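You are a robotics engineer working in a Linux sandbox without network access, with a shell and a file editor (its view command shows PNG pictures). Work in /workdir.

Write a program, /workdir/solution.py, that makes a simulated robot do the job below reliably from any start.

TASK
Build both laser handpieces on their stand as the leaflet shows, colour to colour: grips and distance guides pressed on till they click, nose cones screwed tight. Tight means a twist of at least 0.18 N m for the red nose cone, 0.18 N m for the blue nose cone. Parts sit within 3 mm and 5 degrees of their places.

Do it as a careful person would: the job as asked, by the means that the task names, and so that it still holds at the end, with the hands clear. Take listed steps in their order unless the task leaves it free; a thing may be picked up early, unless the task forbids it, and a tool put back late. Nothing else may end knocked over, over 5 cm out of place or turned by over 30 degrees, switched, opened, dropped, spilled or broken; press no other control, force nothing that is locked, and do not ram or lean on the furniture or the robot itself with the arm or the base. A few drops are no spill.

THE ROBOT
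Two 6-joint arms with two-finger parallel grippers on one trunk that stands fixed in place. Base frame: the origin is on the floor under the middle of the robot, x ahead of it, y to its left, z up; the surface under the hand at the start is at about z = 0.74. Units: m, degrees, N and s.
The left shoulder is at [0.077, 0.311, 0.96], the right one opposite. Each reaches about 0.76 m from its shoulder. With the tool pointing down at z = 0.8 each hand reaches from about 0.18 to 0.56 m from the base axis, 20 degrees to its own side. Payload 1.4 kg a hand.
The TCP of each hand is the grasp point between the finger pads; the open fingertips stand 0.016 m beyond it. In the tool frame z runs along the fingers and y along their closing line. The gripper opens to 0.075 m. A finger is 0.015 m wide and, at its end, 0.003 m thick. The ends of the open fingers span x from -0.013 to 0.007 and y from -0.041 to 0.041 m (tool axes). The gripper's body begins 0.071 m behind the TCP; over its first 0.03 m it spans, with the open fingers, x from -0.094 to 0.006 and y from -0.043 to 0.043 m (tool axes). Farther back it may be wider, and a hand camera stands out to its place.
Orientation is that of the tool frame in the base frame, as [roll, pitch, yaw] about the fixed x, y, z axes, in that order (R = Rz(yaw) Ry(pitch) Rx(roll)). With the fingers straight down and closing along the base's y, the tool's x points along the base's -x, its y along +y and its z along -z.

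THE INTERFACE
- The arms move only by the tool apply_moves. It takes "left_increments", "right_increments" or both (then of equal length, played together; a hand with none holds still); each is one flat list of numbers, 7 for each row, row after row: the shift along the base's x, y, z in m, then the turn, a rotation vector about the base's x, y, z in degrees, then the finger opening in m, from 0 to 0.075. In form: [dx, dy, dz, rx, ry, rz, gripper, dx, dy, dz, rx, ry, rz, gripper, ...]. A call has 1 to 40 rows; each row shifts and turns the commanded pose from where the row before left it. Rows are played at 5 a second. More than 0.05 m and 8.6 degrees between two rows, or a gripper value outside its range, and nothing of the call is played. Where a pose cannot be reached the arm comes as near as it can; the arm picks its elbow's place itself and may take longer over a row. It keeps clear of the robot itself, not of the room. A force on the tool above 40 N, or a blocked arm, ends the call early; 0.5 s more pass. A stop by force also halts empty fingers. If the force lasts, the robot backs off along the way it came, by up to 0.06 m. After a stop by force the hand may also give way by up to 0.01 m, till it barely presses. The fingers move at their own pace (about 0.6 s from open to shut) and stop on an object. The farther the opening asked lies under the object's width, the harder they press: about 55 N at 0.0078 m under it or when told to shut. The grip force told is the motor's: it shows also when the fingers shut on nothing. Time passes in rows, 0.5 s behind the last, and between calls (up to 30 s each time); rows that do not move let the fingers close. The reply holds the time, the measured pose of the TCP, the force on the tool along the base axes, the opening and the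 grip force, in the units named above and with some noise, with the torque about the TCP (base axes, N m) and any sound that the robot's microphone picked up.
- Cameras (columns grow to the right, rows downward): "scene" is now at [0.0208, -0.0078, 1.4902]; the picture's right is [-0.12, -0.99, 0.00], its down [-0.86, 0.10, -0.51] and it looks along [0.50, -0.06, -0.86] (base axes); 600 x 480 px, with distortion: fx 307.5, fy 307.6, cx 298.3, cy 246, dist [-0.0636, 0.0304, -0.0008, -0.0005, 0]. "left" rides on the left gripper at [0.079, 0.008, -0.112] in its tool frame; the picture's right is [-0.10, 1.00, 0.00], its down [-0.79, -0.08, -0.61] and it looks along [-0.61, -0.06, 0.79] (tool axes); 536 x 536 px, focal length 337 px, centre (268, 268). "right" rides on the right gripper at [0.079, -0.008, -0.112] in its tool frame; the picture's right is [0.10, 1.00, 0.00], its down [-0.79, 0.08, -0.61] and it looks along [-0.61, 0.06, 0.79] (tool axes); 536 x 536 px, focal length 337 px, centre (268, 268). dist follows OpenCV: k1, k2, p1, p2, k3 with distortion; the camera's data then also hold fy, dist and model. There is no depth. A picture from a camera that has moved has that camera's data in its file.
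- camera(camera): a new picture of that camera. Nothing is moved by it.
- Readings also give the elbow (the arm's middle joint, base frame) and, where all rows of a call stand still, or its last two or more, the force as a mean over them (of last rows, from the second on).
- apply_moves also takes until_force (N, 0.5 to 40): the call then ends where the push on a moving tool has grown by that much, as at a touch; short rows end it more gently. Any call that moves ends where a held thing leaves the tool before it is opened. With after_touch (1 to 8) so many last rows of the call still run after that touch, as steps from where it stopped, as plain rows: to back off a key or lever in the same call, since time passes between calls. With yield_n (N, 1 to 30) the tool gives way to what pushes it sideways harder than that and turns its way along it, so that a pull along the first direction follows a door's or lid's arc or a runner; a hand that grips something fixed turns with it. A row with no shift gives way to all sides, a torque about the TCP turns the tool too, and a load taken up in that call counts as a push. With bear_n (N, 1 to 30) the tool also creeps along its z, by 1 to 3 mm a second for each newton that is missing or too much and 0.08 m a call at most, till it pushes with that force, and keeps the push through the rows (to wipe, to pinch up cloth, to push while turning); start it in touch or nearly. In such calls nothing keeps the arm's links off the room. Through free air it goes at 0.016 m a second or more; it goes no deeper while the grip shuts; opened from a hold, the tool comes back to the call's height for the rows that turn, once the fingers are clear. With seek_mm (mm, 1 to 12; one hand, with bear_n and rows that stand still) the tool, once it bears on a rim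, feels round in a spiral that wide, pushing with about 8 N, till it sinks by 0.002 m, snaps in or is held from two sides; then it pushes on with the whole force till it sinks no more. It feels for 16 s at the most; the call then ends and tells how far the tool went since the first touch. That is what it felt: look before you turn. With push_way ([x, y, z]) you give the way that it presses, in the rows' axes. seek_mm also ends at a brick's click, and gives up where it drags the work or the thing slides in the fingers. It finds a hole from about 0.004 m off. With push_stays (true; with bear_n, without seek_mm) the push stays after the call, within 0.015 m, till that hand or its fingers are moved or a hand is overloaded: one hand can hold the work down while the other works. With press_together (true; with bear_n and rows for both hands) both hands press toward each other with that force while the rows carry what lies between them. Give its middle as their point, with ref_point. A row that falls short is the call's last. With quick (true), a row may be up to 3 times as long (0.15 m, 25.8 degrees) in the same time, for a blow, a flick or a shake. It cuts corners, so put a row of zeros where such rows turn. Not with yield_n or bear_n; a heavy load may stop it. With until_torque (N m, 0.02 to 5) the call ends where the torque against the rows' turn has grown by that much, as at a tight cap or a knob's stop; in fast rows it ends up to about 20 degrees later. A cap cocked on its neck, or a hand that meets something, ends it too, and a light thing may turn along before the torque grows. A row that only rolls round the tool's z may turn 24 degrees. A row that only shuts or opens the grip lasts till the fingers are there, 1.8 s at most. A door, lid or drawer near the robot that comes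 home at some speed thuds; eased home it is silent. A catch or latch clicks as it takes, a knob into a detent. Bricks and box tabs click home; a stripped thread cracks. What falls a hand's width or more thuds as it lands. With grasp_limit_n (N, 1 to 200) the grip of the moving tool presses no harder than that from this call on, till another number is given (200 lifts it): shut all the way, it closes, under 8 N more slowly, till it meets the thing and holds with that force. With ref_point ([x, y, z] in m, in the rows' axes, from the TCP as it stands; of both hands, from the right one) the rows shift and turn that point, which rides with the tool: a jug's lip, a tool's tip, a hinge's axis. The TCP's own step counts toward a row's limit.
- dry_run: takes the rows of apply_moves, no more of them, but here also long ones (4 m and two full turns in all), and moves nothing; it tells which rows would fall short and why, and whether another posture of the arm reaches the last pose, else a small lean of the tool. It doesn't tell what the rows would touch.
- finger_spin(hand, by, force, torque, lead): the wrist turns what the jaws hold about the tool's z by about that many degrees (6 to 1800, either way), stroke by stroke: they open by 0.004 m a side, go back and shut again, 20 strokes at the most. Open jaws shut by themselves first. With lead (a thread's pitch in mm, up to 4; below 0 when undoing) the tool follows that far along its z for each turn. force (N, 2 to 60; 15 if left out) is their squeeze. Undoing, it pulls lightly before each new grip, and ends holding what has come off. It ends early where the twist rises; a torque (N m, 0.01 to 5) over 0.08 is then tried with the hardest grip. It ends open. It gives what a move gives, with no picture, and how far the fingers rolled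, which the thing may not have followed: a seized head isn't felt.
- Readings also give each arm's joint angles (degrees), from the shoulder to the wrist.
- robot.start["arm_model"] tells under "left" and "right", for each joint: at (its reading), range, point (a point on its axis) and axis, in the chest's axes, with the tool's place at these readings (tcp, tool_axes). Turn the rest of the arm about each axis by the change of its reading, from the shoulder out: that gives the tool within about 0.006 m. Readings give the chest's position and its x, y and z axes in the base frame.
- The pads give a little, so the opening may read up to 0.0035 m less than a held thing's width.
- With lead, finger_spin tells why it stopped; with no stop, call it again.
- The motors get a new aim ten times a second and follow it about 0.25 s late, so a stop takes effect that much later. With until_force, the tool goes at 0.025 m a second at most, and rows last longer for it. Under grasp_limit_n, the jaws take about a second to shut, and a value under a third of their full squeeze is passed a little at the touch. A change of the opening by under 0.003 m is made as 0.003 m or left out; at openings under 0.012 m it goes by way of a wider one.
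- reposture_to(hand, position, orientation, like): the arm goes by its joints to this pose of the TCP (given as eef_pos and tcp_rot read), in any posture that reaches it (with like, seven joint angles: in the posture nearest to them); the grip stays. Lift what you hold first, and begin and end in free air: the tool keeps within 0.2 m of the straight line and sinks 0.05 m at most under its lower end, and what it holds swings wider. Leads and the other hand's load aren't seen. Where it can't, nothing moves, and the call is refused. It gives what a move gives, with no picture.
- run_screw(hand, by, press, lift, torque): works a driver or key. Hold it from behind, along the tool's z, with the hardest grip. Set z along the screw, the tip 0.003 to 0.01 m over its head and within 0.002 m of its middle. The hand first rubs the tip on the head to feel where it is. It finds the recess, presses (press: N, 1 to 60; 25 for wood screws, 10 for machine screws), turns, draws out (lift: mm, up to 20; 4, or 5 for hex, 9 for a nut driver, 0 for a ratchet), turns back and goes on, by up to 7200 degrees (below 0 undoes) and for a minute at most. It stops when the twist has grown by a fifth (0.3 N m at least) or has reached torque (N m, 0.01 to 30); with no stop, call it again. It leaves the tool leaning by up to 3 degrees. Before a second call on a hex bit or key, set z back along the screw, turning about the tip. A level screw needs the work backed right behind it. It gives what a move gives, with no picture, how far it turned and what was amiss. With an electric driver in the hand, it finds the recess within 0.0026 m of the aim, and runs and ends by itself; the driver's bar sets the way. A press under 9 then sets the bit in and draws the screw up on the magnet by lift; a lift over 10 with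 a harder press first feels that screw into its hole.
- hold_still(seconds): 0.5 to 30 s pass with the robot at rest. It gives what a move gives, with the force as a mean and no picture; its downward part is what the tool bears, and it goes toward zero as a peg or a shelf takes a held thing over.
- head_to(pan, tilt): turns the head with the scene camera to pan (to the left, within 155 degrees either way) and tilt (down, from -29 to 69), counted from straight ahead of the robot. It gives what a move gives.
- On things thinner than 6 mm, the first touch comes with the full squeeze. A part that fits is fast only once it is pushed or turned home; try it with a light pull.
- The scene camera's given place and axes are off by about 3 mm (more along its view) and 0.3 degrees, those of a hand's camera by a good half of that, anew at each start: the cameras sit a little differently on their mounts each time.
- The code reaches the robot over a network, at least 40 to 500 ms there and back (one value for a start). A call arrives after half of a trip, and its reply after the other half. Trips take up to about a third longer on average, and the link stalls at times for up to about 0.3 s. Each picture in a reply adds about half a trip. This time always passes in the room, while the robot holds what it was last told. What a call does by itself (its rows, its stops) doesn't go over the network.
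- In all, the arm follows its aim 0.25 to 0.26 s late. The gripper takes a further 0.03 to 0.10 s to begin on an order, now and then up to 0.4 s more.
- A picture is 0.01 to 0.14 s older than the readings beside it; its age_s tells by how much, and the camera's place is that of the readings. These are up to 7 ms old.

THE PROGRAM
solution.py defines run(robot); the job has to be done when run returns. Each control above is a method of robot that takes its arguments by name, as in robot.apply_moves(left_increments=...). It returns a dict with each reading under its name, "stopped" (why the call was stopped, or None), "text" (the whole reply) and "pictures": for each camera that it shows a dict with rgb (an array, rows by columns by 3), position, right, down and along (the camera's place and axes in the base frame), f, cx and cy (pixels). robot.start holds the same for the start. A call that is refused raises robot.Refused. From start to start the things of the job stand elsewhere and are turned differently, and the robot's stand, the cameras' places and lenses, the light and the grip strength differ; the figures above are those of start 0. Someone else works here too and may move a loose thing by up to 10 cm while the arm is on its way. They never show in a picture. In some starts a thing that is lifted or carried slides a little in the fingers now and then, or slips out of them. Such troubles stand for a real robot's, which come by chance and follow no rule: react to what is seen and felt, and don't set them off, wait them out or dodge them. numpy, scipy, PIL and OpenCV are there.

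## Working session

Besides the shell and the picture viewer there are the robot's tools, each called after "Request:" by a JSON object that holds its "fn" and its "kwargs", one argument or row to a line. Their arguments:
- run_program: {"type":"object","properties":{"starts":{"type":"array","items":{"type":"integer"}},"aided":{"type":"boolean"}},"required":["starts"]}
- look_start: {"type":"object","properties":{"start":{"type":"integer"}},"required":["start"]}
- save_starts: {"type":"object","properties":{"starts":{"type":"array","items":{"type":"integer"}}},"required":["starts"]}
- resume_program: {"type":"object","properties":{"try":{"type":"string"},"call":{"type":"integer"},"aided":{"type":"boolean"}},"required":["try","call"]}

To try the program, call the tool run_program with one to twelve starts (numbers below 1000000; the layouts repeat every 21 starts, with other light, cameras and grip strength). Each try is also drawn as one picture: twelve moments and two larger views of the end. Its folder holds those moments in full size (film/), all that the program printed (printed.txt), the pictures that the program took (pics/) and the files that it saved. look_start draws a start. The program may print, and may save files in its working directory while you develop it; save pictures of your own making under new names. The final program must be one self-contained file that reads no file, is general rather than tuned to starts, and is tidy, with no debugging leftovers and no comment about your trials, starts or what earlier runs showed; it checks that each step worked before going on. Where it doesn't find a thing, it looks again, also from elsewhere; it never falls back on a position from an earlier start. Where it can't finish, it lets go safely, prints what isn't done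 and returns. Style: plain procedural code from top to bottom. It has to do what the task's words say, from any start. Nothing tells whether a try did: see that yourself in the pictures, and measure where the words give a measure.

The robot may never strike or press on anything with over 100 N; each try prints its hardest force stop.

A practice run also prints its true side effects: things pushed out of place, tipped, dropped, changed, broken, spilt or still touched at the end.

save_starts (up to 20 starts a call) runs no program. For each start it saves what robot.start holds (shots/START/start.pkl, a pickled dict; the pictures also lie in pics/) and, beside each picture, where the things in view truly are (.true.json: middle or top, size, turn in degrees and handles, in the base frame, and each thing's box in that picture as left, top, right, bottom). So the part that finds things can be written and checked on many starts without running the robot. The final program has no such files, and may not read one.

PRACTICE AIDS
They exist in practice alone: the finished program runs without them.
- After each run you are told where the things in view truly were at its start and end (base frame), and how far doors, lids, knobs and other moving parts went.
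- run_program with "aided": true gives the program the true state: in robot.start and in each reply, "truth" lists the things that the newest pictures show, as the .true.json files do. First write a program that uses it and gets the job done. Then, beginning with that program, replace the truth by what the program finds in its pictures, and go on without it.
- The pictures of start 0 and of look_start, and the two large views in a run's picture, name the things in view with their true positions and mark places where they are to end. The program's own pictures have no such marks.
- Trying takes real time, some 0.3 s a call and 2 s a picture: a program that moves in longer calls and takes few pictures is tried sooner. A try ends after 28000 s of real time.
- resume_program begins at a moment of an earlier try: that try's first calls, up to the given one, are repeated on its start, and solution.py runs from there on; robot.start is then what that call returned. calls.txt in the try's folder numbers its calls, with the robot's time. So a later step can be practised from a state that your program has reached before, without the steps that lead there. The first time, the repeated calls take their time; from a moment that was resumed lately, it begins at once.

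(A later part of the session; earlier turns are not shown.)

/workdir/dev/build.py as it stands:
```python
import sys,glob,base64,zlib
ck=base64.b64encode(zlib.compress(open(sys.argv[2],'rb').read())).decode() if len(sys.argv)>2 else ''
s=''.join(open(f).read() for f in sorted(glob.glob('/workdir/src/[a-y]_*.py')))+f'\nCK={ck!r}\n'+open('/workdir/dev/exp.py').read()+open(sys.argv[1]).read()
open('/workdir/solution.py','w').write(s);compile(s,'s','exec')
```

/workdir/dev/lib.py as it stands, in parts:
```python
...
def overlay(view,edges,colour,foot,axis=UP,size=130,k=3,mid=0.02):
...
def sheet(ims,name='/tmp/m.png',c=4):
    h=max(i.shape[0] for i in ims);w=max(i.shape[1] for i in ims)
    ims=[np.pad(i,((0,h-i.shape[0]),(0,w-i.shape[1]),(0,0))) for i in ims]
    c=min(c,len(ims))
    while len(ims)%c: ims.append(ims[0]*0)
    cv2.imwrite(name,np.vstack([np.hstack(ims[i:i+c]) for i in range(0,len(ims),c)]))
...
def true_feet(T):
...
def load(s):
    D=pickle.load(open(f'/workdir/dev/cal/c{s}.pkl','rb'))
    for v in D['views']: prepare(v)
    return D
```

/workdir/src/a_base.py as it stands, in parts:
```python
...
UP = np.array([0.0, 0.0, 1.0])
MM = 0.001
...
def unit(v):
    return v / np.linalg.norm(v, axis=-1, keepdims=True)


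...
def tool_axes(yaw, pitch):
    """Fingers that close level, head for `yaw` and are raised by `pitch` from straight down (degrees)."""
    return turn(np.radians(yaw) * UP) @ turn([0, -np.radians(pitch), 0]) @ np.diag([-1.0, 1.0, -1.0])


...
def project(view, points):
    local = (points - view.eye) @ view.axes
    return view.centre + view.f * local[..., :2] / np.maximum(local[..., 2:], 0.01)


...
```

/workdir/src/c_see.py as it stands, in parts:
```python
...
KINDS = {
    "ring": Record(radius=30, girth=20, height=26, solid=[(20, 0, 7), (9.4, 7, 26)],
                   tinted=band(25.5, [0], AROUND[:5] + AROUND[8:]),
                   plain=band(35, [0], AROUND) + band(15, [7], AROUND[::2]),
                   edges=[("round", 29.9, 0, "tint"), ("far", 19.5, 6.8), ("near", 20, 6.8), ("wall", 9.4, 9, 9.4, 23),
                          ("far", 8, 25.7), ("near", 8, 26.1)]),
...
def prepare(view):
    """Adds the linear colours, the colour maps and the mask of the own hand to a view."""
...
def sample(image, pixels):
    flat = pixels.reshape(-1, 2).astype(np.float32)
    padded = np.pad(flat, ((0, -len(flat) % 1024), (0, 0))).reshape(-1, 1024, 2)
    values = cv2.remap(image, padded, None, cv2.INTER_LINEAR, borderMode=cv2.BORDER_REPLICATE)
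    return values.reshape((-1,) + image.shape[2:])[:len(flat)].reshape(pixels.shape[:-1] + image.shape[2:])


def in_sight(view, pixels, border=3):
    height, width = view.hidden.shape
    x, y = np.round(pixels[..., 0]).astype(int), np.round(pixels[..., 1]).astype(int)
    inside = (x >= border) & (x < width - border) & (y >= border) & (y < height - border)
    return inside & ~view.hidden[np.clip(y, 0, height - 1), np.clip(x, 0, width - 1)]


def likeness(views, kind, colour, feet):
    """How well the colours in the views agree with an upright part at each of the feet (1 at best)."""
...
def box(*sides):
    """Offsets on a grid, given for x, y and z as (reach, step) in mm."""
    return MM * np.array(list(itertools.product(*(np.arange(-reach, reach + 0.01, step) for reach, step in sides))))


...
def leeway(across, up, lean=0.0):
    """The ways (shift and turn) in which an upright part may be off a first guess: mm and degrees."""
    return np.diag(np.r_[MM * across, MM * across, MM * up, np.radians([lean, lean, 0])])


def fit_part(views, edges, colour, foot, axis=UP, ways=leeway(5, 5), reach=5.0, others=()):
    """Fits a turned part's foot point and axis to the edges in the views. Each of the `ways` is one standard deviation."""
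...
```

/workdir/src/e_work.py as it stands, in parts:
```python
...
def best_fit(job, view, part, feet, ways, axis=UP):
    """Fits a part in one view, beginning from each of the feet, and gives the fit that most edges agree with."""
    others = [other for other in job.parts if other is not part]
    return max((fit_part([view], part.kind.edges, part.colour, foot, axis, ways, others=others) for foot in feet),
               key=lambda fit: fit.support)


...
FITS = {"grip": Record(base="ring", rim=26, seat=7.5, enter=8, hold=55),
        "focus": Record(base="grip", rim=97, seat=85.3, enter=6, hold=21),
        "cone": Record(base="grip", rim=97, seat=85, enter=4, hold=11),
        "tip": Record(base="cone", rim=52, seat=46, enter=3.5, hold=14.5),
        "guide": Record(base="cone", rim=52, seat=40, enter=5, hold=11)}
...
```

Request:
{"fn": "resume_program", "kwargs": {
  "try": "024_start6",
  "call": 502
}}

```text
start 6: the program ran to its end; ended at 904 s after 15 calls; force stops 0; side effects: hp guide red is still touched; picture: runs/025_start6/film.png
truly, at the start (base frame, m): handpiece stand middle [0.493, -0.038, 0.762], turned -91.0 degrees; red focus lens middle [0.43, -0.245, 0.757], turned -90.0 degrees; tip lens middle [0.475, -0.265, 0.752], turned -90.0 degrees; blue focus lens middle [0.43, -0.335, 0.757], turned -90.0 degrees; tip lens middle [0.475, -0.315, 0.752], turned -90.0 degrees; red handpiece grip middle [0.518, 0.181, 0.792], turned -89.0 degrees; red nose cone middle [0.437, 0.27, 0.77], turned -89.0 degrees; red distance guide middle [0.52, -0.348, 0.771], turned -90.0 degrees; blue handpiece grip middle [0.517, 0.271, 0.792], turned -89.0 degrees; blue nose cone middle [0.438, 0.18, 0.77], turned -89.0 degrees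; blue distance guide middle [0.52, -0.232, 0.771], turned -90.0 degrees; optics tray middle [0.475, -0.29, 0.747], turned -90.0 degrees; grip tray middle [0.478, 0.225, 0.747], turned -89.0 degrees; handpiece leaflet middle [0.704, -0.019, 0.873], turned -85.0 degrees
truly, at the end (base frame, m): handpiece stand middle [0.493, -0.038, 0.762], turned -91.0 degrees; tip lens middle [0.5, 0.019, 0.906], turned -64.0 degrees; tip lens middle [0.497, -0.097, 0.906], turned -62.0 degrees; red handpiece grip middle [0.5, 0.019, 0.816], turned -110.0 degrees; red nose cone middle [0.5, 0.019, 0.878], turned -135.0 degrees; red distance guide middle [0.496, 0.017, 0.947], turned -48.0 degrees; blue handpiece grip middle [0.497, -0.097, 0.816], turned -130.0 degrees; blue nose cone middle [0.497, -0.097, 0.878], turned -152.0 degrees; handpiece leaflet middle [0.704, -0.019, 0.873], turned -85.0 degrees; grip tray middle [0.478, 0.225, 0.747], turned -89.0 degrees; optics tray middle [0.475, -0.29, 0.747], turned -90.0 degrees
886.0 [497.5  25.4 948.8] [36.2, 60.9, 0.0, 20.2, 73.9, 88.8, 0.4] [-2.4, -2.0, -1.1] 0.0312
887.0 [497.6  25.6 949.2] [36.2, 60.9, 0.0, 20.1, 73.9, 88.8, 0.4] [-3.2, -2.3, -0.2] 0.0312
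887.9 [497.6  25.6 949.2] [36.2, 60.9, 0.0, 20.1, 73.9, 88.8, 0.4] [-2.5, -2.3, -1.3] 0.0312
888.8 [497.6  25.7 949.3] [36.3, 61.0, 0.0, 20.1, 73.9, 88.8, 0.4] [-3.3, -2.2, 0.4] 0.0312
889.8 [497.6  25.8 949.3] [36.3, 61.0, 0.0, 20.1, 73.9, 88.8, 0.4] [-2.9, -2.7, -1.4] 0.0312
890.7 [497.6  25.8 949.3] [36.3, 61.0, 0.0, 20.1, 73.9, 88.8, 0.4] [-3.7, -1.9, -1.6] 0.0312
891.7 [497.6  26.  949.6] [36.3, 61.0, 0.0, 20.0, 73.9, 88.8, 0.4] [-2.3, -1.7, -0.5] 0.0312
892.6 [497.6  26.  949.6] [36.3, 61.0, 0.0, 20.0, 73.9, 88.8, 0.4] [-1.9, -1.7, -0.3] 0.0312
893.5 [497.6  26.1 949.6] [36.3, 61.0, 0.0, 20.0, 73.9, 88.8, 0.4] [-2.7, -1.8, -1.1] 0.0312
894.5 [497.6  26.1 949.6] [36.3, 61.0, 0.0, 20.0, 73.9, 88.8, 0.4] [-2.8, -2.7, -1.4] 0.0312
895.4 [497.6  26.2 949.7] [36.3, 61.0, 0.0, 20.0, 73.9, 88.8, 0.4] [-2.4, -2.0, -0.9] 0.0312
896.6 [497.6  26.2 949.7] [36.3, 61.0, 0.0, 19.9, 73.9, 88.8, 0.4] [-2.2, -1.4, -0.3] 0.0312
897.9 [497.6  26.3 949.7] [36.3, 61.0, 0.0, 19.9, 73.9, 88.8, 0.4] [-1.8, -1.5, -0.9] 0.0312
899.1 [497.6  26.4 949.8] [36.3, 61.0, 0.0, 19.9, 73.9, 88.8, 0.4] [-1.5, -1.5, 0.3] 0.0312
902.8 [497.6  26.5 949.8] [36.3, 61.0, 0.0, 19.8, 73.9, 88.8, 0.4] [-2.0, -1.1, -0.7] 0.0312
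904.0 [497.8  26.4 949.9] [36.3, 61.1, 0.0, 19.8, 73.9, 88.8, 0.4] [-2.3, -2.4, -0.7] 0.0312
```

```bash
cd /workdir; ls runs/024_start6 | head -30; cat > /tmp/t.py <<'E'
exec(open('/workdir/dev/lib.py').read())
L=pickle.load(open('/workdir/runs/024_start6/log.pkl','rb'))
a=L['arms']['right'];print(np.degrees(a.range))
for i,v in enumerate(L['pics']):
    if v.tag in('guide','tip'): print(i,v.call,v.tag,np.degrees(v.q))
E
python3 /tmp/t.py; sed -n '/===== tip gold/,/checkpoint tipblue/p' runs/024_start6/printed.txt | cut -c1-160 | sed 's/  */ /g' | grep -v '^\(loose\|route\)'
```

```text
calls.txt
ck_coneblue.pkl
ck_conered.pkl
ck_focusblue.pkl
ck_focusred.pkl
ck_found.pkl
ck_gripblue.pkl
ck_gripred.pkl
ck_guideblue.pkl
ck_guidered.pkl
ck_tipblue.pkl
ck_tipred.pkl
film
film.png
log.pkl
pics
printed.txt
solution.py
[[-148.  173.]
 [ -88.  118.]
 [   2.  175.]
 [ -88.   88.]
 [   2.  178.]
 [-118.  118.]]
50 403 tip [  4.99  25.46 119.01   2.55  89.64  -0.34]
51 405 tip [  4.34  29.24 120.65  -2.56  89.12  -0.32]
52 412 tip [  4.71  27.29 119.86   0.46  89.35  -0.29]
53 416 tip [36.43 46.77 47.08 55.3  89.84  0.77]
54 433 tip [36.21 50.7  45.13 56.47 89.63  0.48]
55 436 tip [36.46 50.33 41.3  60.97 89.81  0.52]
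56 439 tip [ -2.63  20.99 131.79 -15.22  89.16  -1.11]
57 441 tip [ -2.11  26.39 132.26 -20.95  89.2   -0.63]
58 450 tip [ -2.69  23.55 132.17 -18.05  89.13  -0.89]
59 454 tip [25.5  17.49 98.23 21.43 90.02  0.88]
60 467 tip [ 25.45  16.11 106.37  11.68  90.12   1.01]
61 472 tip [ 24.85  17.15 100.59  19.03  89.17   0.43]
62 484 tip [ 24.96  17.38 105.69  11.37  89.     0.23]
63 487 tip [ 24.72  14.8  103.92  16.36  88.96   0.35]
64 490 guide [-6.39 33.36 98.05 20.65 89.67 -0.59]
65 492 guide [ -6.29  39.56 101.    12.14  89.13  -0.43]
66 500 guide [-6.42 38.5  99.58 14.88 89.41 -0.5 ]
67 504 guide [36.23 62.55 17.12 75.2  88.81  0.37]
68 514 guide [36.05 56.38 36.01 63.12 89.12  0.37]
69 517 guide [36.33 48.41 38.13 65.79 89.13  0.41]
70 520 guide [ 7.82 42.67 79.99 39.66 88.87 -0.79]
71 522 guide [ 8.48 47.43 84.51 30.1  88.9  -0.37]
72 535 guide [ 8.04 46.44 83.86 32.74 89.06 -0.17]
73 539 guide [25.23 49.62 40.3  75.43 89.43  0.5 ]
74 554 guide [24.83 46.7  53.09 65.16 88.83 -0.09]
75 557 guide [25.04 44.55 41.05 78.87 89.11 -0.07]
===== tip gold
plan 4.09 right 30 4.72 35.60
grasp [ 0.54 -0.4 -0.05]
held [ 0.51 0.16 -1.31] -0.53 1.00
held [-0.09 -0.16 -0.98] -3.91 0.88
stack cone [-0.63 0.41 -0.13] 0.77 117.49
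 down e [-2.05 -0.05 16.5 ] t [-1.8 0.2] F [-4.7 -0.2 -1.1] w 16.0
 down e [-0.97 1.28 11.65] t [-1. 0.2] F [-4.2 -0. -1.7] w 16.0
 down e [0.82 1.23 9.68] t [-0.9 0.2] F [-5.3 -0.4 -1.1] w 16.0
 down e [0.15 1.11 8.3 ] t [-0.2 0.2] F [-5.2 0.1 -2. ] w 16.0
 down e [ 0.2 -0.12 5.49] t [0. 0.6] F [-4.1 -0.7 -1.7] w 16.0
 down e [-0.88 -0.08 2.26] t [0.4 0.5] F [-8.6 -1.1 -2.5] w 16.0
 down e [0.2 0.27 2.3 ] t [0.2 0.5] F [0.5 0.2 0.8] w 16.0
 down e [-0.12 0.2 1.06] t [0.5 0.5] F [-6.2 -1.1 -0.4] w 16.0
 down e [-0.07 0.11 0.9 ] t [0.6 0.5] F [-4.3 -0.6 0.9] w 16.0
 down e [-0.04 0.11 0.69] t [0.6 0.5] F [-4.3 -1. 2.1] w 16.0
 lean e [0. 0.24 0.17] t [0.6 0.6] F [-4.2 -0.5 4.4] w 16.0
 lean e [-0.48 0.23 -0.55] t [0.9 0.6] F [-6. 0.2 3.9] w 16.0
 lean e [-0.32 0.36 -1.01] t [1. 0.6] F [-6.1 -1.1 6.8] w 16.0
 lean e [-2.39 0.18 -6.75] t [1.8 0.7] F [-1.2 -0.5 9.8] w 16.0
 press5 e [-2.1 0. 0.11] t [0.8 0.6] F [3.6 0.4 8.4] w 16.0
 press1 e [-1.92 -0.37 1.15] t [0.5 0.4] F [2.9 0.4 3.5] w 16.0
stack cone [1.17 0.48 0.35] 0.80 111.63
seated [-0.04 0.19 -0.1 ] 0.95 ([0.5, 0.019], -64.0, 0, [0.898, 0.914])
checkpoint tipred 436
===== tip gold
plan 2.67 right 40 -2.10 24.70
grasp [ 0. -0.31 -0.44]
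held [-1.49 0.19 1.79] 1.37 0.95
held [-0.39 0.06 0.67] 0.19 0.97
stack cone [-1.34 -0.6 0.07] 0.76 116.84
 down e [1.45 0.23 9.37] t [1.4 0.1] F [ 2.5 -0.1 0.8] w 16.0
 down e [-0.14 0.19 5.34] t [0.9 0.1] F [ 3. -0.4 1. ] w 16.0
 down e [0.17 0.18 2.94] t [0.3 0.1] F [3. 0.1 1.6] w 16.0
 down e [0.41 0.26 1.45] t [0.1 0.1] F [ 3.1 -0.3 0.3] w 16.0
 down e [ 0.29 0.25 -0.47] t [-0.1 0.1] F [ 3.8 -0. 1.8] w 16.0
 down e [ 1.57 0.14 -1.37] t [-0.8 0. ] F [3.1 0.5 1.3] w 16.0
 down e [ 1.58 0.14 -1.34] t [-1. 0.] F [2.1 0.6 1. ] w 16.0
 down e [ 0.78 0.13 -1.27] t [-1.2 0. ] F [ 3. -0.3 2.3] w 16.0
 lean e [ 0.67 0.13 -2.07] t [-1.2 0. ] F [0.2 1. 2.6] w 16.0
 lean e [ 0.45 0.12 -2.56] t [-1.2 0. ] F [-0.4 -0.1 4. ] w 16.0
 lean e [ 0.41 0.05 -2.85] t [-1.3 0. ] F [ 1. -0.4 7. ] w 16.0
 lean e [ 0.21 0.04 -3.38] t [-1.3 0. ] F [-0.7 0.7 7.7] w 16.0
 press0 e [ 0.72 0.26 -1.87] t [-0.8 0.2] F [-2.2 0.6 -1.3] w 16.0
held [ 0.2 0.14 -0.24] 0.80 0.98
stack cone [ 0.49 0.17 -0.43] 0.83 127.44
 down e [ 0.61 -0.18 3.8 ] t [ 1.2 -0.3] F [ 2.3 0.7 -0.2] w 16.0
 down e [ 1.28 -0.37 0.89] t [ 0.7 -0.3] F [4.7 0. 0.5] w 16.0
 down e [ 0.28 -0.14 -0.6 ] t [ 0.4 -0.3] F [3.6 0.8 0.6] w 16.0
 down e [ 1.14 -0.16 -1.11] t [ 0.1 -0.3] F [1.8 0.3 0.8] w 16.0
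 down e [ 1.04 -0.33 -1. ] t [-0.1 -0.3] F [2.8 0.5 1.7] w 16.0
 lean e [ 1.01 -0.24 -1.23] t [-0.4 -0.4] F [ 2.2 -0.6 1.7] w 16.0
 lean e [ 1.02 0.1 -2.02] t [-0.5 -0.5] F [3.2 0.6 2.8] w 16.0
 lean e [ 1.15 0.16 -3.1 ] t [-0.6 -0.5] F [ 1.8 -0.9 3.5] w 16.0
 lean e [ 1.24 0.41 -3.92] t [-0.6 -0.6] F [-0.1 0.2 4.2] w 16.0
 press5 e [ 2.38 0.1 -2.59] t [-0.1 -0.5] F [-2.4 -0.2 2.3] w 16.0
 press1 e [ 2.96 -0.19 -2.01] t [-0.2 -0.4] F [-0.4 -0.2 0.9] w 16.0
stack cone [0.17 0.1 0.6 ] 0.82 114.70
seated [ 0.22 -0.08 -0.44] 0.97 ([0.497, -0.097], -62.0, 0, [0.898, 0.914])
checkpoint tipblue 487
```

```bash
cd /workdir && cat > /tmp/body.py <<'E'
def run(robot):
    def show(r,t=''): print(t,r['time'],np.array(r['right_eef_pos'])*1000,r['right_joint angles'][1:5],[x for x in r['text'].split('\n') if 'reach' in x or 'stop' in x])
    for k in range(6):
        show(robot.apply_moves(right_increments=[0.0012,0.0009,0.001,0,0,0,0.0, 0,0,0,0,0,0,0.0]),'step')
        for i in range(3): show(robot.apply_moves(right_increments=[0,0,0,0,0,0,0.0]),'    ')
E
python3 dev/build.py /tmp/body.py
```

```text
(no output)
```

Request:
{"fn": "resume_program", "kwargs": {
  "try": "024_start6",
  "call": 502
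}}

```text
start 6: the program ran to its end; ended at 910 s after 24 calls; force stops 0; side effects: hp guide red is still touched; picture: runs/026_start6/film.png
truly, at the start (base frame, m): handpiece stand middle [0.493, -0.038, 0.762], turned -91.0 degrees; red focus lens middle [0.43, -0.245, 0.757], turned -90.0 degrees; tip lens middle [0.475, -0.265, 0.752], turned -90.0 degrees; blue focus lens middle [0.43, -0.335, 0.757], turned -90.0 degrees; tip lens middle [0.475, -0.315, 0.752], turned -90.0 degrees; red handpiece grip middle [0.518, 0.181, 0.792], turned -89.0 degrees; red nose cone middle [0.437, 0.27, 0.77], turned -89.0 degrees; red distance guide middle [0.52, -0.348, 0.771], turned -90.0 degrees; blue handpiece grip middle [0.517, 0.271, 0.792], turned -89.0 degrees; blue nose cone middle [0.438, 0.18, 0.77], turned -89.0 degrees; blue distance guide middle [0.52, -0.232, 0.771], turned -90.0 degrees; optics tray middle [0.475, -0.29, 0.747], turned -90.0 degrees; grip tray middle [0.478, 0.225, 0.747], turned -89.0 degrees; handpiece leaflet middle [0.704, -0.019, 0.873], turned -85.0 degrees
truly, at the end (base frame, m): handpiece stand middle [0.493, -0.038, 0.762], turned -91.0 degrees; tip lens middle [0.5, 0.019, 0.906], turned -64.0 degrees; tip lens middle [0.497, -0.097, 0.906], turned -62.0 degrees; red handpiece grip middle [0.5, 0.019, 0.816], turned -110.0 degrees; red nose cone middle [0.5, 0.019, 0.878], turned -135.0 degrees; red distance guide middle [0.496, 0.018, 0.945], turned -48.0 degrees; blue handpiece grip middle [0.497, -0.097, 0.816], turned -130.0 degrees; blue nose cone middle [0.497, -0.097, 0.878], turned -152.0 degrees; handpiece leaflet middle [0.704, -0.019, 0.873], turned -85.0 degrees; grip tray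 middle [0.478, 0.225, 0.747], turned -89.0 degrees; optics tray middle [0.475, -0.29, 0.747], turned -90.0 degrees
step 887.2 [497.6  25.6 949.2] [60.9, 0.0, 20.1, 73.9] []
     888.1 [497.2  25.3 949.1] [60.9, 0.0, 20.1, 74.0] []
     889.0 [497.2  25.4 949.1] [60.9, 0.0, 20.1, 74.0] []
     890.0 [497.2  25.4 949.1] [61.0, 0.0, 20.1, 74.0] []
step 891.1 [496.8  26.3 949.4] [61.0, 0.0, 20.0, 74.0] []
     892.0 [496.8  26.4 949.4] [61.0, 0.0, 20.0, 74.0] []
     893.0 [496.8  26.4 949.4] [61.0, 0.0, 20.0, 74.0] []
     893.9 [496.8  26.5 949.5] [61.0, 0.0, 20.0, 74.0] []
step 895.0 [497.9  27.3 944.6] [61.5, 0.0, 20.0, 73.6] []
     896.0 [497.9  27.3 944.5] [61.5, 0.0, 20.0, 73.6] []
     896.9 [497.8  27.3 944.5] [61.5, 0.0, 20.0, 73.6] []
     897.9 [497.8  27.3 944.5] [61.5, 0.0, 20.1, 73.6] []
step 898.8 [497.8  27.3 944.5] [61.5, 0.0, 20.1, 73.6] ["right hand out of reach, approached as far as the arm can: row 1 (row 1: the arm can't take that pose from this posture; short by 0.004 m and 0.0 degrees)"]
     899.8 [497.8  27.3 944.5] [61.5, 0.0, 20.1, 73.6] []
     900.7 [497.7  27.3 944.5] [61.5, 0.0, 20.1, 73.6] []
     901.7 [497.7  27.3 944.5] [61.5, 0.0, 20.1, 73.6] []
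step 902.8 [496.9  26.3 947. ] [61.3, 0.0, 19.8, 74.0] []
     903.8 [497.   26.3 947.1] [61.3, 0.0, 19.8, 74.0] []
     904.7 [497.   26.3 947.1] [61.3, 0.0, 19.8, 74.0] []
     905.6 [497.   26.3 947.2] [61.3, 0.0, 19.8, 74.0] []
step 906.8 [496.9  26.5 947.2] [61.3, 0.0, 19.8, 74.0] []
     907.7 [496.9  26.6 947.2] [61.3, 0.0, 19.8, 74.0] []
     908.6 [496.9  26.6 947.3] [61.3, 0.0, 19.8, 74.0] []
     909.6 [496.9  26.6 947.3] [61.4, 0.0, 19.8, 74.0] []
```

```bash
cd /workdir && for s in 0 3; do sed -n '/===== tip gold/,/checkpoint tipblue/p' runs/024_start$s/printed.txt | cut -c1-160 | sed 's/  */ /g' | grep -v '^\(loose\|route\|grasp\|check\)' | sed 's/ w 1.*//' | awk '/down/{split($0,a,"[][]"); split(a[2],b," "); if (b[3]>3) next} {print}'; done
cat > /tmp/t.py <<'E'
exec(open('/workdir/dev/lib.py').read())
ims=[]
for s in(6,0,3,15):
    L=pickle.load(open(f'/workdir/runs/024_start{s}/log.pkl','rb'))
    for i,v in enumerate(L['pics']):
        h=v.held
        if h is None or i+1>=len(L['pics']): continue
        foot=v.tool+v.tool_axes@h.own;axis=v.tool_axes@h.own_axis
        F=FITS[h.name]
        bs=[p for p in v.parts if p[0]==F.base and np.linalg.norm((p[2]-foot)[:2])<0.012]
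        if not bs or foot[2]>bs[0][2][2]+(F.rim+1)*MM: continue
        prepare(v);b=bs[0]
        base=Record(name=b[0],colour=b[1],kind=KINDS[b[0]],foot=b[2],axis=UP);part=Record(name=h.name,colour=h.colour,kind=KINDS[h.name],foot=foot,axis=axis)
        job=Record(parts=[base,part])
        fb=best_fit(job,v,base,base.foot+box((3,3),(3,3),(0,1)),leeway(3,0.7));base.foot=fb.foot
        seat=base.foot+F.seat*MM*UP
        fp=best_fit(job,v,part,seat+np.outer([0,.003,.006,.009,.012],UP),leeway(0.5,3))
        print(s,v.call,h.name,'model',round((foot-seat)[2]*1000,1),'seen',(fp.foot-seat)*1000,'%.2f %.0f | %.2f %.0f'%(fp.share,fp.support,fb.share,fb.support))
        if h.name=='tip' or len(ims)<0: ims.append(overlay(v,part.kind.edges,part.colour,fp.foot,size=130,mid=0.0))
sheet(ims)
E
python3 /tmp/t.py
```

```text
===== tip gold
plan 4.18 right 40 3.76 32.18
held [-2.09 0.16 -1.92] -2.96 0.91
held [-0.42 0.01 0.28] -1.35 0.88
stack cone [ 0.58 0.18 -0.32] 0.84 121.81
 down e [-1.1 0.17 0.12] t [1.3 0.4] F [ 0.6 -0.3 -0.1]
 down e [0.27 0.17 0. ] t [1.1 0.4] F [ 3.4 -0.8 1.3]
 down e [-0.26 0.16 -0.39] t [1.1 0.4] F [ 4.2 -1. 2.2]
 down e [-0.43 0.19 -0.8 ] t [1.1 0.4] F [ 0.3 -0.8 1. ]
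 lean e [ 0.65 0.54 -0.46] t [1.2 0.4] F [ 1.9 -0. 5.2]
 lean e [ 0.9 0.53 -0.96] t [1.2 0.4] F [1.3 0.9 5.7]
 lean e [-0.39 0.66 -2.39] t [1.4 0.4] F [-2.9 -0.7 5. ]
 lean e [ 0.22 0.66 -2.6 ] t [1.4 0.4] F [0.7 0.2 8. ]
 press0 e [ 0.65 0.74 -3.53] t [0. 0.1] F [0.9 0.7 0.2]
held [ 0.73 -0.04 -1.14] 2.30 0.95
stack cone [-1.59 -1.3 -1.27] 0.83 126.56
 down e [-0.15 -0.72 2.46] t [1. 0.1] F [-4.3 0.5 -0.5]
 down e [0.54 0.2 1.69] t [ 1. -0.2] F [0.4 0.2 0.5]
 down e [ 0.63 0.16 -1.9 ] t [ 1.4 -0.2] F [-1. 0.1 -0.5]
 lean e [ 1.36 -0.09 -2.82] t [ 1.2 -0.2] F [2.3 1.3 4.7]
 lean e [ 1.35 0.04 -3.43] t [ 1.3 -0.2] F [ 2.1 -0.2 6.9]
 lean e [ 1.04 0.03 -4.41] t [ 1.6 -0.2] F [-6.8 -0.3 4.6]
 press5 e [ 1.34 -0.44 2.12] t [ 0.1 -0.4] F [2.2 0. 7.4]
 press1 e [ 1.45 -0.93 3.74] t [-0.1 -0.3] F [ 4.5 -0.2 3.7]
stack cone [1.05 0.49 0.66] 0.89 124.49
seated [ 0.14 -0.06 -0.24] 0.97 ([0.571, 0.03], -61.0, 0, [0.898, 0.914])
===== tip gold
plan 2.37 right 35 9.77 40.89
held [ 0.63 0.26 -1.14] -3.86 0.97
held [ 1.09 -0.06 -2.07] 3.07 0.95
stack cone [-0.96 -2.07 -0.23] 0.66 100.72
 down e [-0.88 -0.13 1.37] t [0.5 0.3] F [ 3.9 -0.2 0.6]
 down e [-0.18 -0.13 -0.83] t [0.1 0.3] F [4.3 0. 1.4]
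 down e [ 0.26 -0.13 -1.43] t [0. 0.3] F [3.6 0.3 0. ]
 down e [ 0.21 0.02 -3.55] t [0. 0.3] F [ 2.5 -0.5 0.7]
 press5 e [-0.28 0.25 -0.36] t [0.2 0.3] F [-2.6 0.7 4.5]
 press1 e [0.12 0.21 0.76] t [0. 0.3] F [-0.7 -0.1 0.9]
stack cone [-0.11 0.83 0.1 ] 0.78 108.89
seated [ 0.1 -0.32 -0.45] 0.73 ([0.571, 0.03], -61.0, 0, [0.898, 0.914])
===== tip gold
plan 4.69 right 30 56.28 48.55
held [ 1.79 0.18 -1.57] 0.12 1.00
held [-0.56 0.03 0.37] -4.70 0.91
stack cone [1.04 0.75 0.12] 0.89 135.44
 down e [-1.55 0.14 0.76] t [-1.8 0.3] F [-3.6 0.3 -1.6]
 down e [-1.49 0.14 0.66] t [-1.8 0.3] F [-3.4 0.8 -1.5]
 down e [1.54 0.16 1.61] t [-2.2 0.3] F [-2.4 -1.3 -1.1]
 down e [-0.52 0.14 0.39] t [-1.6 0.3] F [-3.7 -0.7 -0.2]
 down e [ 0.61 0.14 -0.52] t [-1.9 0.3] F [ 1.9 -0.5 1.8]
 down e [ 0.2 -0.33 -1.33] t [-1.6 0.5] F [-2.9 0.2 -0.4]
 down e [ 0.3 -0.76 -6.21] t [-1.3 0.5] F [-4.8 0. -0.8]
 press5 e [-0.36 -0.6 -1.04] t [-2. 0.6] F [4. 0.1 5.9]
 press1 e [-0.76 -0.13 0.05] t [-1.8 0.5] F [-0.9 0.6 -0.5]
stack cone [0.16 0.18 0.02] 0.87 121.90
seated [-0.06 -0.2 0.63] 0.95 ([0.437, 0.123], -99.0, 0, [0.898, 0.914])
===== tip gold
plan 2.92 right 40 10.42 37.68
held [-0.3 0.26 0.56] 2.25 0.94
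held [-0.46 0.13 0.81] 0.17 0.91
stack cone [ 1.24 -0.13 -0.3 ] 0.94 143.28
 down e [0.25 0.55 1.74] t [0.3 0.9] F [1.8 0.6 0.9]
 down e [-0.1 0.52 0.05] t [0.2 0.9] F [ 3. -0.2 0.7]
 down e [ 1.26 0.52 -0.92] t [-0.4 0.9] F [ 1.6 -0.9 1.1]
 down e [ 1.09 0.52 -0.84] t [-0.6 0.9] F [ 2.9 -1.1 1.6]
 down e [ 1.06 0.52 -0.81] t [-0.6 0.9] F [ 3.3 -1. 0.9]
 lean e [ 1.19 0.41 -1.21] t [-0.8 1. ] F [-2. 0.7 2.2]
 lean e [ 0.89 0.41 -1.52] t [-0.8 1. ] F [0.1 0.2 3.6]
 lean e [ 0.81 0.4 -2.3 ] t [-0.8 1. ] F [0.3 0.5 6.4]
 lean e [ 0.68 0.39 -2.79] t [-0.8 1. ] F [-1.1 1.2 7. ]
 press0 e [ 0.98 0.6 -1.28] t [-0.8 0.4] F [-3.3 -0.6 -1.3]
held [-0.22 0.05 0.32] 0.14 0.93
stack cone [-0.51 0.28 -0. ] 0.93 141.70
 down e [ 0.53 -0.05 2.17] t [ 1.2 -0.6] F [ 2.3 -0.1 1. ]
 down e [-0.88 0.08 -1.32] t [ 1. -0.6] F [ 3.9 -0.6 1.6]
 down e [ 0.73 0.17 -1.06] t [ 0.3 -0.7] F [3.1 0.5 0.8]
 down e [ 0.26 0.17 -1.05] t [ 0.2 -0.7] F [3.9 0.7 0.4]
 lean e [ 0.16 0.24 -1.45] t [-0.2 -0.7] F [2.4 0.5 2.5]
 lean e [-0.28 0.35 -1.85] t [-0.3 -0.8] F [1.4 1. 4.1]
 lean e [-0.41 0.25 -2.24] t [-0.3 -0.9] F [1.2 0.2 5.5]
 lean e [-0.56 0.25 -2.9 ] t [-0.4 -0.9] F [-0.3 0.2 6.8]
 press0 e [-0.22 -0.91 -1.36] t [-0.5 -0.7] F [-1.9 0.2 -0.8]
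held [ 0.07 0.01 -0.1 ] 0.17 0.94
stack cone [ 0.22 -0.21 -0.04] 0.91 139.10
 down e [ 0.63 -0.13 -1. ] t [1.2 0.1] F [ 3.2 -0.2 0.5]
 down e [ 2.04 0.22 -1.76] t [0.2 0.1] F [ 3.7 -0.9 1. ]
 lean e [ 2.15 0.1 -3.35] t [0. 0.1] F [ 2.6 -0.7 -0.1]
 lean e [ 1.63 0.07 -6.22] t [-0. 0.1] F [-0.2 -0.1 -0.5]
 press5 e [ 3.33 0.24 -2.03] t [-0.3 0.1] F [1.9 0.3 5.2]
 press1 e [ 3.59 0.07 -1.12] t [-0.5 -0. ] F [1.8 1.7 1.8]
stack cone [-0.09 0.7 0.45] 0.92 129.07
seated [ 0.24 -0.06 -0.44] 0.98 ([0.466, 0.011], -63.0, 0, [0.898, 0.914])
6 60 grip model -0.8 seen [ 0.38 -0.47 -0.58] 0.70 89 | 0.39 21
6 97 grip model -0.7 seen [ 0.2  -0.17 -0.83] 0.82 95 | 1.00 52
6 130 focus model 0.4 seen [-0.2  -0.08  0.74] 0.76 56 | 0.95 212
6 159 focus model -0.1 seen [-0.17  0.12  0.37] 0.82 61 | 0.89 200
6 192 cone model 7.4 seen [-0.02  0.17  7.09] 0.83 83 | 0.79 163
6 342 cone model 7.2 seen [-0.09  0.12  6.94] 0.91 87 | 0.82 156
6 433 tip model 1.5 seen [ 0.28 -0.46  1.16] 0.62 22 | 0.82 112
6 467 tip model 4.5 seen [-0.36  0.59  4.86] 0.95 45 | 0.84 118
6 484 tip model -1.4 seen [ 0.13 -0.13 -0.47] 0.95 38 | 0.83 113
6 514 guide model -0.7 seen [-0.05 -0.06 -0.26] 0.84 67 | 0.84 77
6 554 guide model 0.9 seen [-0.21 -0.05  0.17] 0.69 54 | 0.60 52
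0 60 grip model -1.6 seen [ 0.41 -0.22 -0.72] 0.82 104 | 0.90 49
0 99 grip model 0.1 seen [ 0.03 -0.12 -0.35] 0.77 111 | 0.96 50
0 128 focus model 0.8 seen [-0.12  0.11  0.91] 0.58 43 | 0.91 195
0 159 focus model 1.1 seen [-0.15  0.29  1.46] 0.51 35 | 0.87 195
0 198 cone model 7.3 seen [-0.02  0.03  6.99] 0.82 82 | 0.89 184
0 329 cone model 7.8 seen [-0.14  0.48  7.56] 0.85 79 | 0.79 142
0 430 tip model 4.9 seen [-0.02  0.06  4.95] 0.74 29 | 0.81 110
0 447 tip model 3.8 seen [ 0.08 -0.13  3.88] 0.97 38 | 0.83 113
0 476 tip model 1.1 seen [ 0.25 -0.18  0.99] 0.98 40 | 0.72 99
3 67 grip model -1.5 seen [ 0.24  0.15 -0.11] 0.79 108 | 0.47 25
3 112 grip model -2.0 seen [ 0.29  0.23 -0.07] 0.86 118 | 1.00 53
3 148 focus model -0.1 seen [0.06 0.24 0.65] 0.78 59 | 0.87 196
3 182 focus model -0.3 seen [0.01 0.09 0.57] 0.60 42 | 0.90 200
3 214 cone model 6.8 seen [0.76 0.46 6.85] 0.90 89 | 0.79 144
3 295 cone model 5.9 seen [0.98 0.29 6.36] 0.90 82 | 0.83 151
3 373 tip model 0.4 seen [-0.08  0.02  0.53] 1.00 39 | 0.90 124
3 406 tip model 4.8 seen [-0.4   0.38  5.19] 0.96 50 | 0.93 131
3 423 tip model 4.5 seen [-0.35  0.32  3.39] 0.61 31 | 0.93 130
3 437 tip model -1.2 seen [ 0.05 -0.05 -0.3 ] 0.93 38 | 0.90 123
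3 472 guide model -0.2 seen [ 0.02 -0.16 -0.09] 0.83 67 | 0.91 86
15 66 grip model -1.4 seen [ 0.18  0.08 -0.49] 0.53 78 | 0.89 50
15 101 grip model -0.4 seen [ 0.07  0.08 -0.3 ] 0.77 104 | 0.64 33
15 133 focus model 0.1 seen [0.18 0.31 0.9 ] 0.47 33 | 0.80 179
15 166 focus model 0.2 seen [0.23 0.35 0.89] 0.57 41 | 0.75 169
```

View /tmp/m.png

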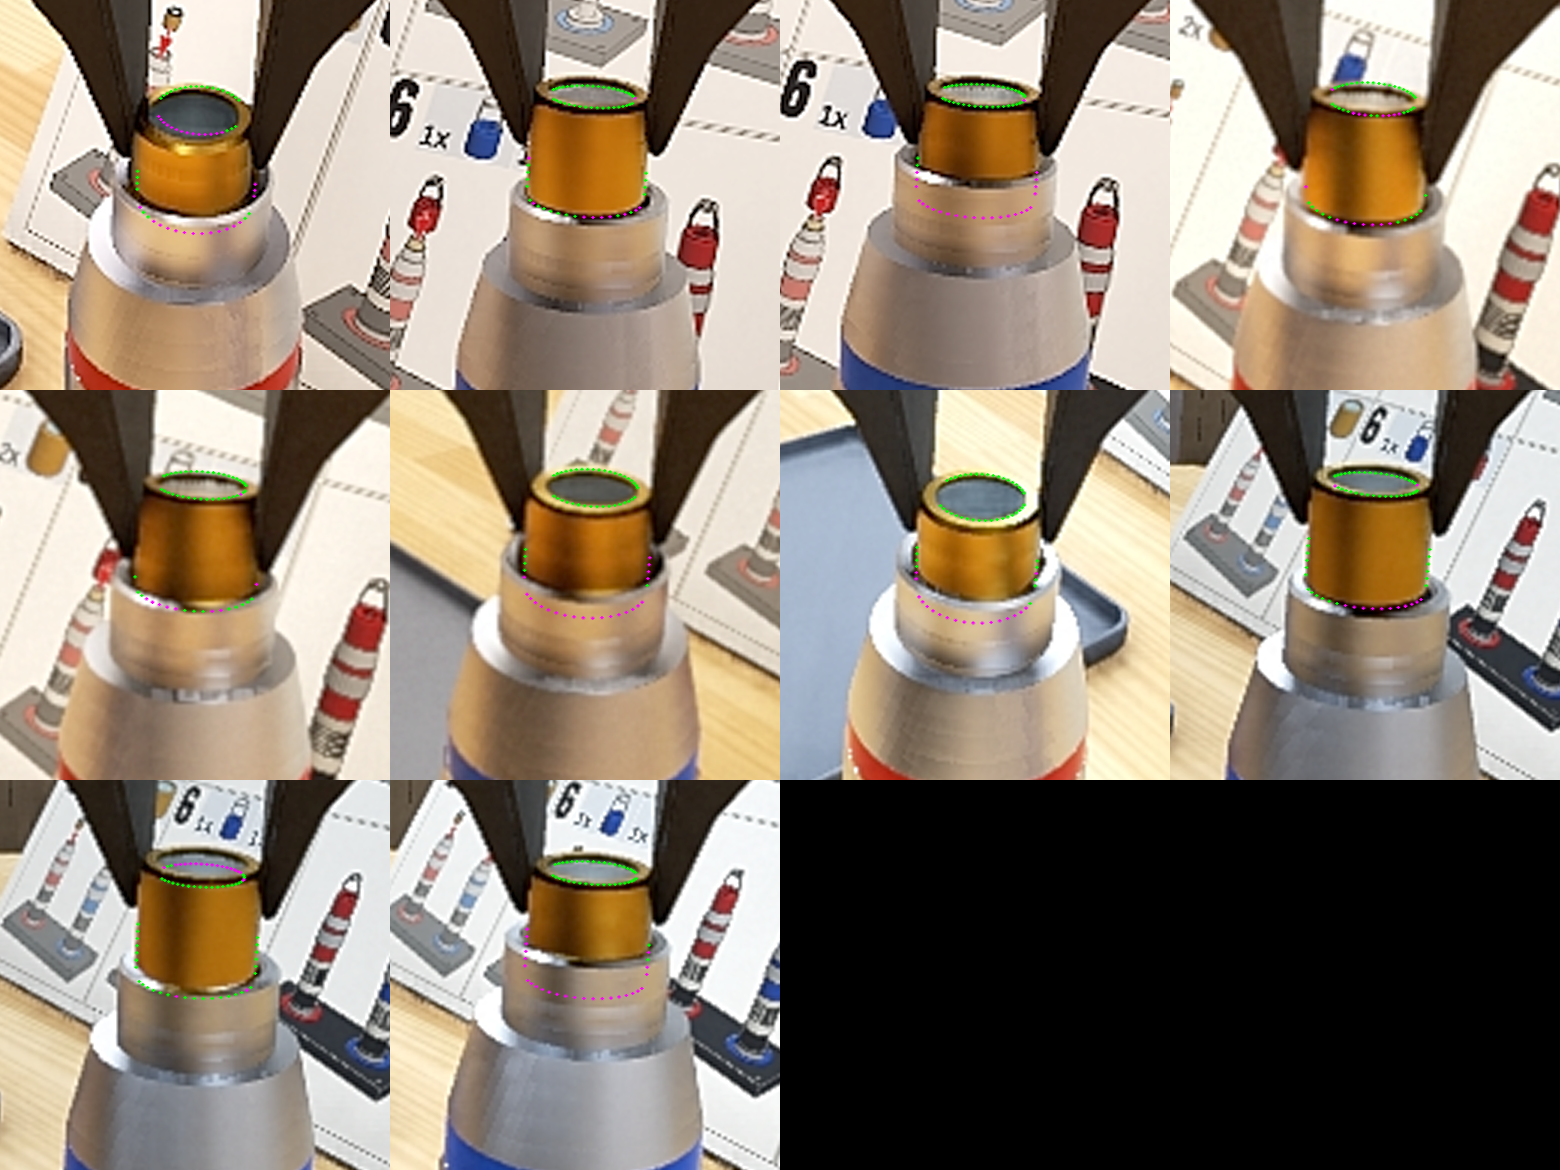

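```bash
cd /workdir && cat > /tmp/t.py <<'E'
exec(open('/workdir/dev/lib.py').read())
L=pickle.load(open(f'/workdir/runs/024_start0/log.pkl','rb'))
old=[p for p in L['pics'][15].parts if p[:2]==('guide','red')][0][2];new=old+[0.006,0.03,0]
for i,v in enumerate(L['pics']):
    if v.hand!='right': continue
    prepare(v)
    a,b=[likeness([v],KINDS['guide'],'red',f+box((4,2),(4,2),(0,1))).max() for f in(old,new)]
    if a or b: print(i,v.call,v.tag,'%.2f %.2f'%(a,b),v.tool)
E
python3 /tmp/t.py; python3 - <<'E'
import json,glob
print(open('/workdir/start0/pics/000_scene.json').read()[:600])
print(glob.glob('/workdir/shots/*')[:50])
E
cat dev/lay.py
```

```text
8 19  0.07 -0.11 [ 0.42 -0.22  0.96]
12 27  -0.02 -0.05 [ 0.42 -0.28  0.92]
13 29  0.18 -0.02 [ 0.42 -0.4   0.93]
26 106 focus 0.77 -0.28 [ 0.48 -0.2   0.81]
27 108 focus 0.77 -0.28 [ 0.48 -0.2   0.79]
28 114 focus 0.77 -0.28 [ 0.48 -0.2   0.8 ]
32 134 focus 0.77 -0.28 [ 0.48 -0.29  0.81]
33 136 focus 0.77 -0.28 [ 0.48 -0.29  0.79]
50 399 tip -0.28 0.77 [ 0.53 -0.27  0.81]
51 401 tip -0.28 0.70 [ 0.53 -0.27  0.78]
52 414 tip 0.26 0.40 [ 0.52 -0.27  0.79]
58 453 tip -0.28 0.77 [ 0.53 -0.22  0.8 ]
59 455 tip -0.28 0.75 [ 0.53 -0.22  0.78]
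60 461 tip -0.28 0.77 [ 0.53 -0.22  0.79]
64 482 guide -0.28 0.77 [ 0.57 -0.3   0.83]
{"position": [0.0208, -0.0078, 1.4902], "right": [-0.1172, -0.9931, 0.0], "down": [-0.8554, 0.1009, -0.508], "along": [0.5045, -0.0595, -0.8614], "f": 307.5, "cx": 298.3, "cy": 246.0, "fy": 307.6, "dist": [-0.0636, 0.0304, -0.0008, -0.0005, 0], "model": "radial", "age_s": 0.027}
['/workdir/shots/3', '/workdir/shots/39', '/workdir/shots/8', '/workdir/shots/5', '/workdir/shots/17', '/workdir/shots/21', '/workdir/shots/9', '/workdir/shots/2', '/workdir/shots/11', '/workdir/shots/13', '/workdir/shots/6', '/workdir/shots/14', '/workdir/shots/19', '/workdir/shots/60', '/workdir/shots/30', '/workdir/shots/51', '/workdir/shots/41', '/workdir/shots/7', '/workdir/shots/0', '/workdir/shots/22', '/workdir/shots/20', '/workdir/shots/10', '/workdir/shots/18', '/workdir/shots/15', '/workdir/shots/12', '/workdir/shots/16', '/workdir/shots/4', '/workdir/shots/40', '/workdir/shots/61', '/workdir/shots/1']
def layout(s):
    S=pickle.load(open(f'/workdir/shots/{s}/start.pkl','rb'));T={}
    for s2 in (s,s+21,s+42):
        for f in sorted(glob.glob(f'/workdir/shots/{s2}/**/*.true.json',recursive=True),key=lambda f:'scene' not in f):
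            j=json.load(open(f));j=j if isinstance(j,list) else j.get('things',j)
            for t in j:
                n=t['name']
                if n=='tip lens' and n in T and np.linalg.norm(np.subtract(T[n]['centre'],t['centre']))>0.02: n+='2'
                T.setdefault(n,t)
    job=Record(arms={h:make_arm(S,h) for h in HANDS},parts=[],floor=0.744,T=T)
    for (n,c),f in true_feet(T).items():
        n='tip' if n.startswith('tip') else n
        job.parts.append(Record(name=n,kind=KINDS[n],colour=c,foot=f,axis=UP))
    return job
```

View /workdir/start0/pics/000_scene.png

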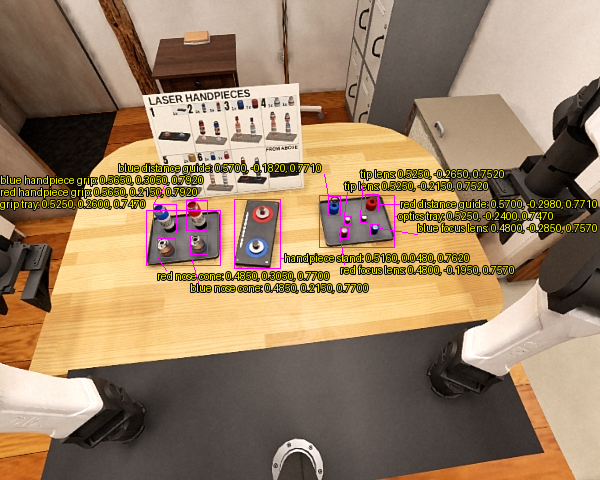

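```bash
cd /workdir && ls dev/cal | tr '\n' ' '; cat > /tmp/t.py <<'E'
exec(open('/workdir/dev/lib.py').read())
for f in sorted(glob.glob('/workdir/dev/cal/c*.pkl')):
    D=pickle.load(open(f,'rb'))
    T=D.get('T') or D.get('truth');
    if T is None: print(D.keys());break
    F=true_feet(T);a=[];w=[]
    for v in D['views']:
        prepare(v)
        r,g,b=cv2.split(cv2.GaussianBlur(v.rgb.astype(np.float32),(0,0),0.7))
        m=(np.minimum(g,0.9*r)-b)/(g+25)
        for k,foot in F.items():
            if k[1]=='gold':
                fit=fit_part([v],KINDS['tip'].edges,'gold',foot,UP,leeway(3,1))
                if fit.share<0.6: continue
                fr=unit((v.eye-fit.foot)*[1,1,0]);sd=np.cross(UP,fr)
                p=np.array([fit.foot+MM*(8.75*(np.cos(t)*fr+np.sin(t)*sd)+h*UP) for t in np.radians([-50,0,50]) for h in(3.5,10.5)])
                px=project(v,p)
                if in_sight(v,px).all(): a.append(np.mean(sample(m,px)))
        g=np.array([(x,y,0.74) for x in np.arange(0.28,0.38,0.01) for y in np.arange(-0.4,0.4,0.01)])
        px=project(v,g);ok=in_sight(v,px)
        if ok.sum()>20: w+=list(sample(m,px[ok]))
    print(f[-8:],'tip',np.percentile(a,[0,25,50,100]),'wood',np.percentile(w,[50,90,99]))
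E
python3 /tmp/t.py
```

```text
c1.pkl c11.pkl c12.pkl c14.pkl c16.pkl c19.pkl c3.pkl c5.pkl c6.pkl c9.pkl l/c1.pkl tip [0.18 0.26 0.38 0.51] wood [0.29 0.33 0.36]
/c11.pkl tip [-0.17  0.25  0.28  0.43] wood [0.29 0.32 0.34]Traceback (most recent call last):
  File "/tmp/t.py", line 22, in <module>
    print(f[-8:],'tip',np.percentile(a,[0,25,50,100]),'wood',np.percentile(w,[50,90,99]))
                       ~~~~~~~~~~~~~^^^^^^^^^^^^^^^^^
    return _quantile_unchecked(
        a, q, axis, out, overwrite_input, method, keepdims, weights)
    return _ureduce(a,
                    func=_quantile_ureduce_func,
    ...<5 lines>...
                    overwrite_input=overwrite_input,
                    method=method)
    r = func(a, **kwargs)
    result = _quantile(arr,
                       quantiles=q,
    ...<2 lines>...
                       out=out,
                       weights=wgt)
    slices_having_nans = np.isnan(arr[-1, ...])
                                  ~~~^^^^^^^^^
IndexError: index -1 is out of bounds for axis 0 with size 0
```

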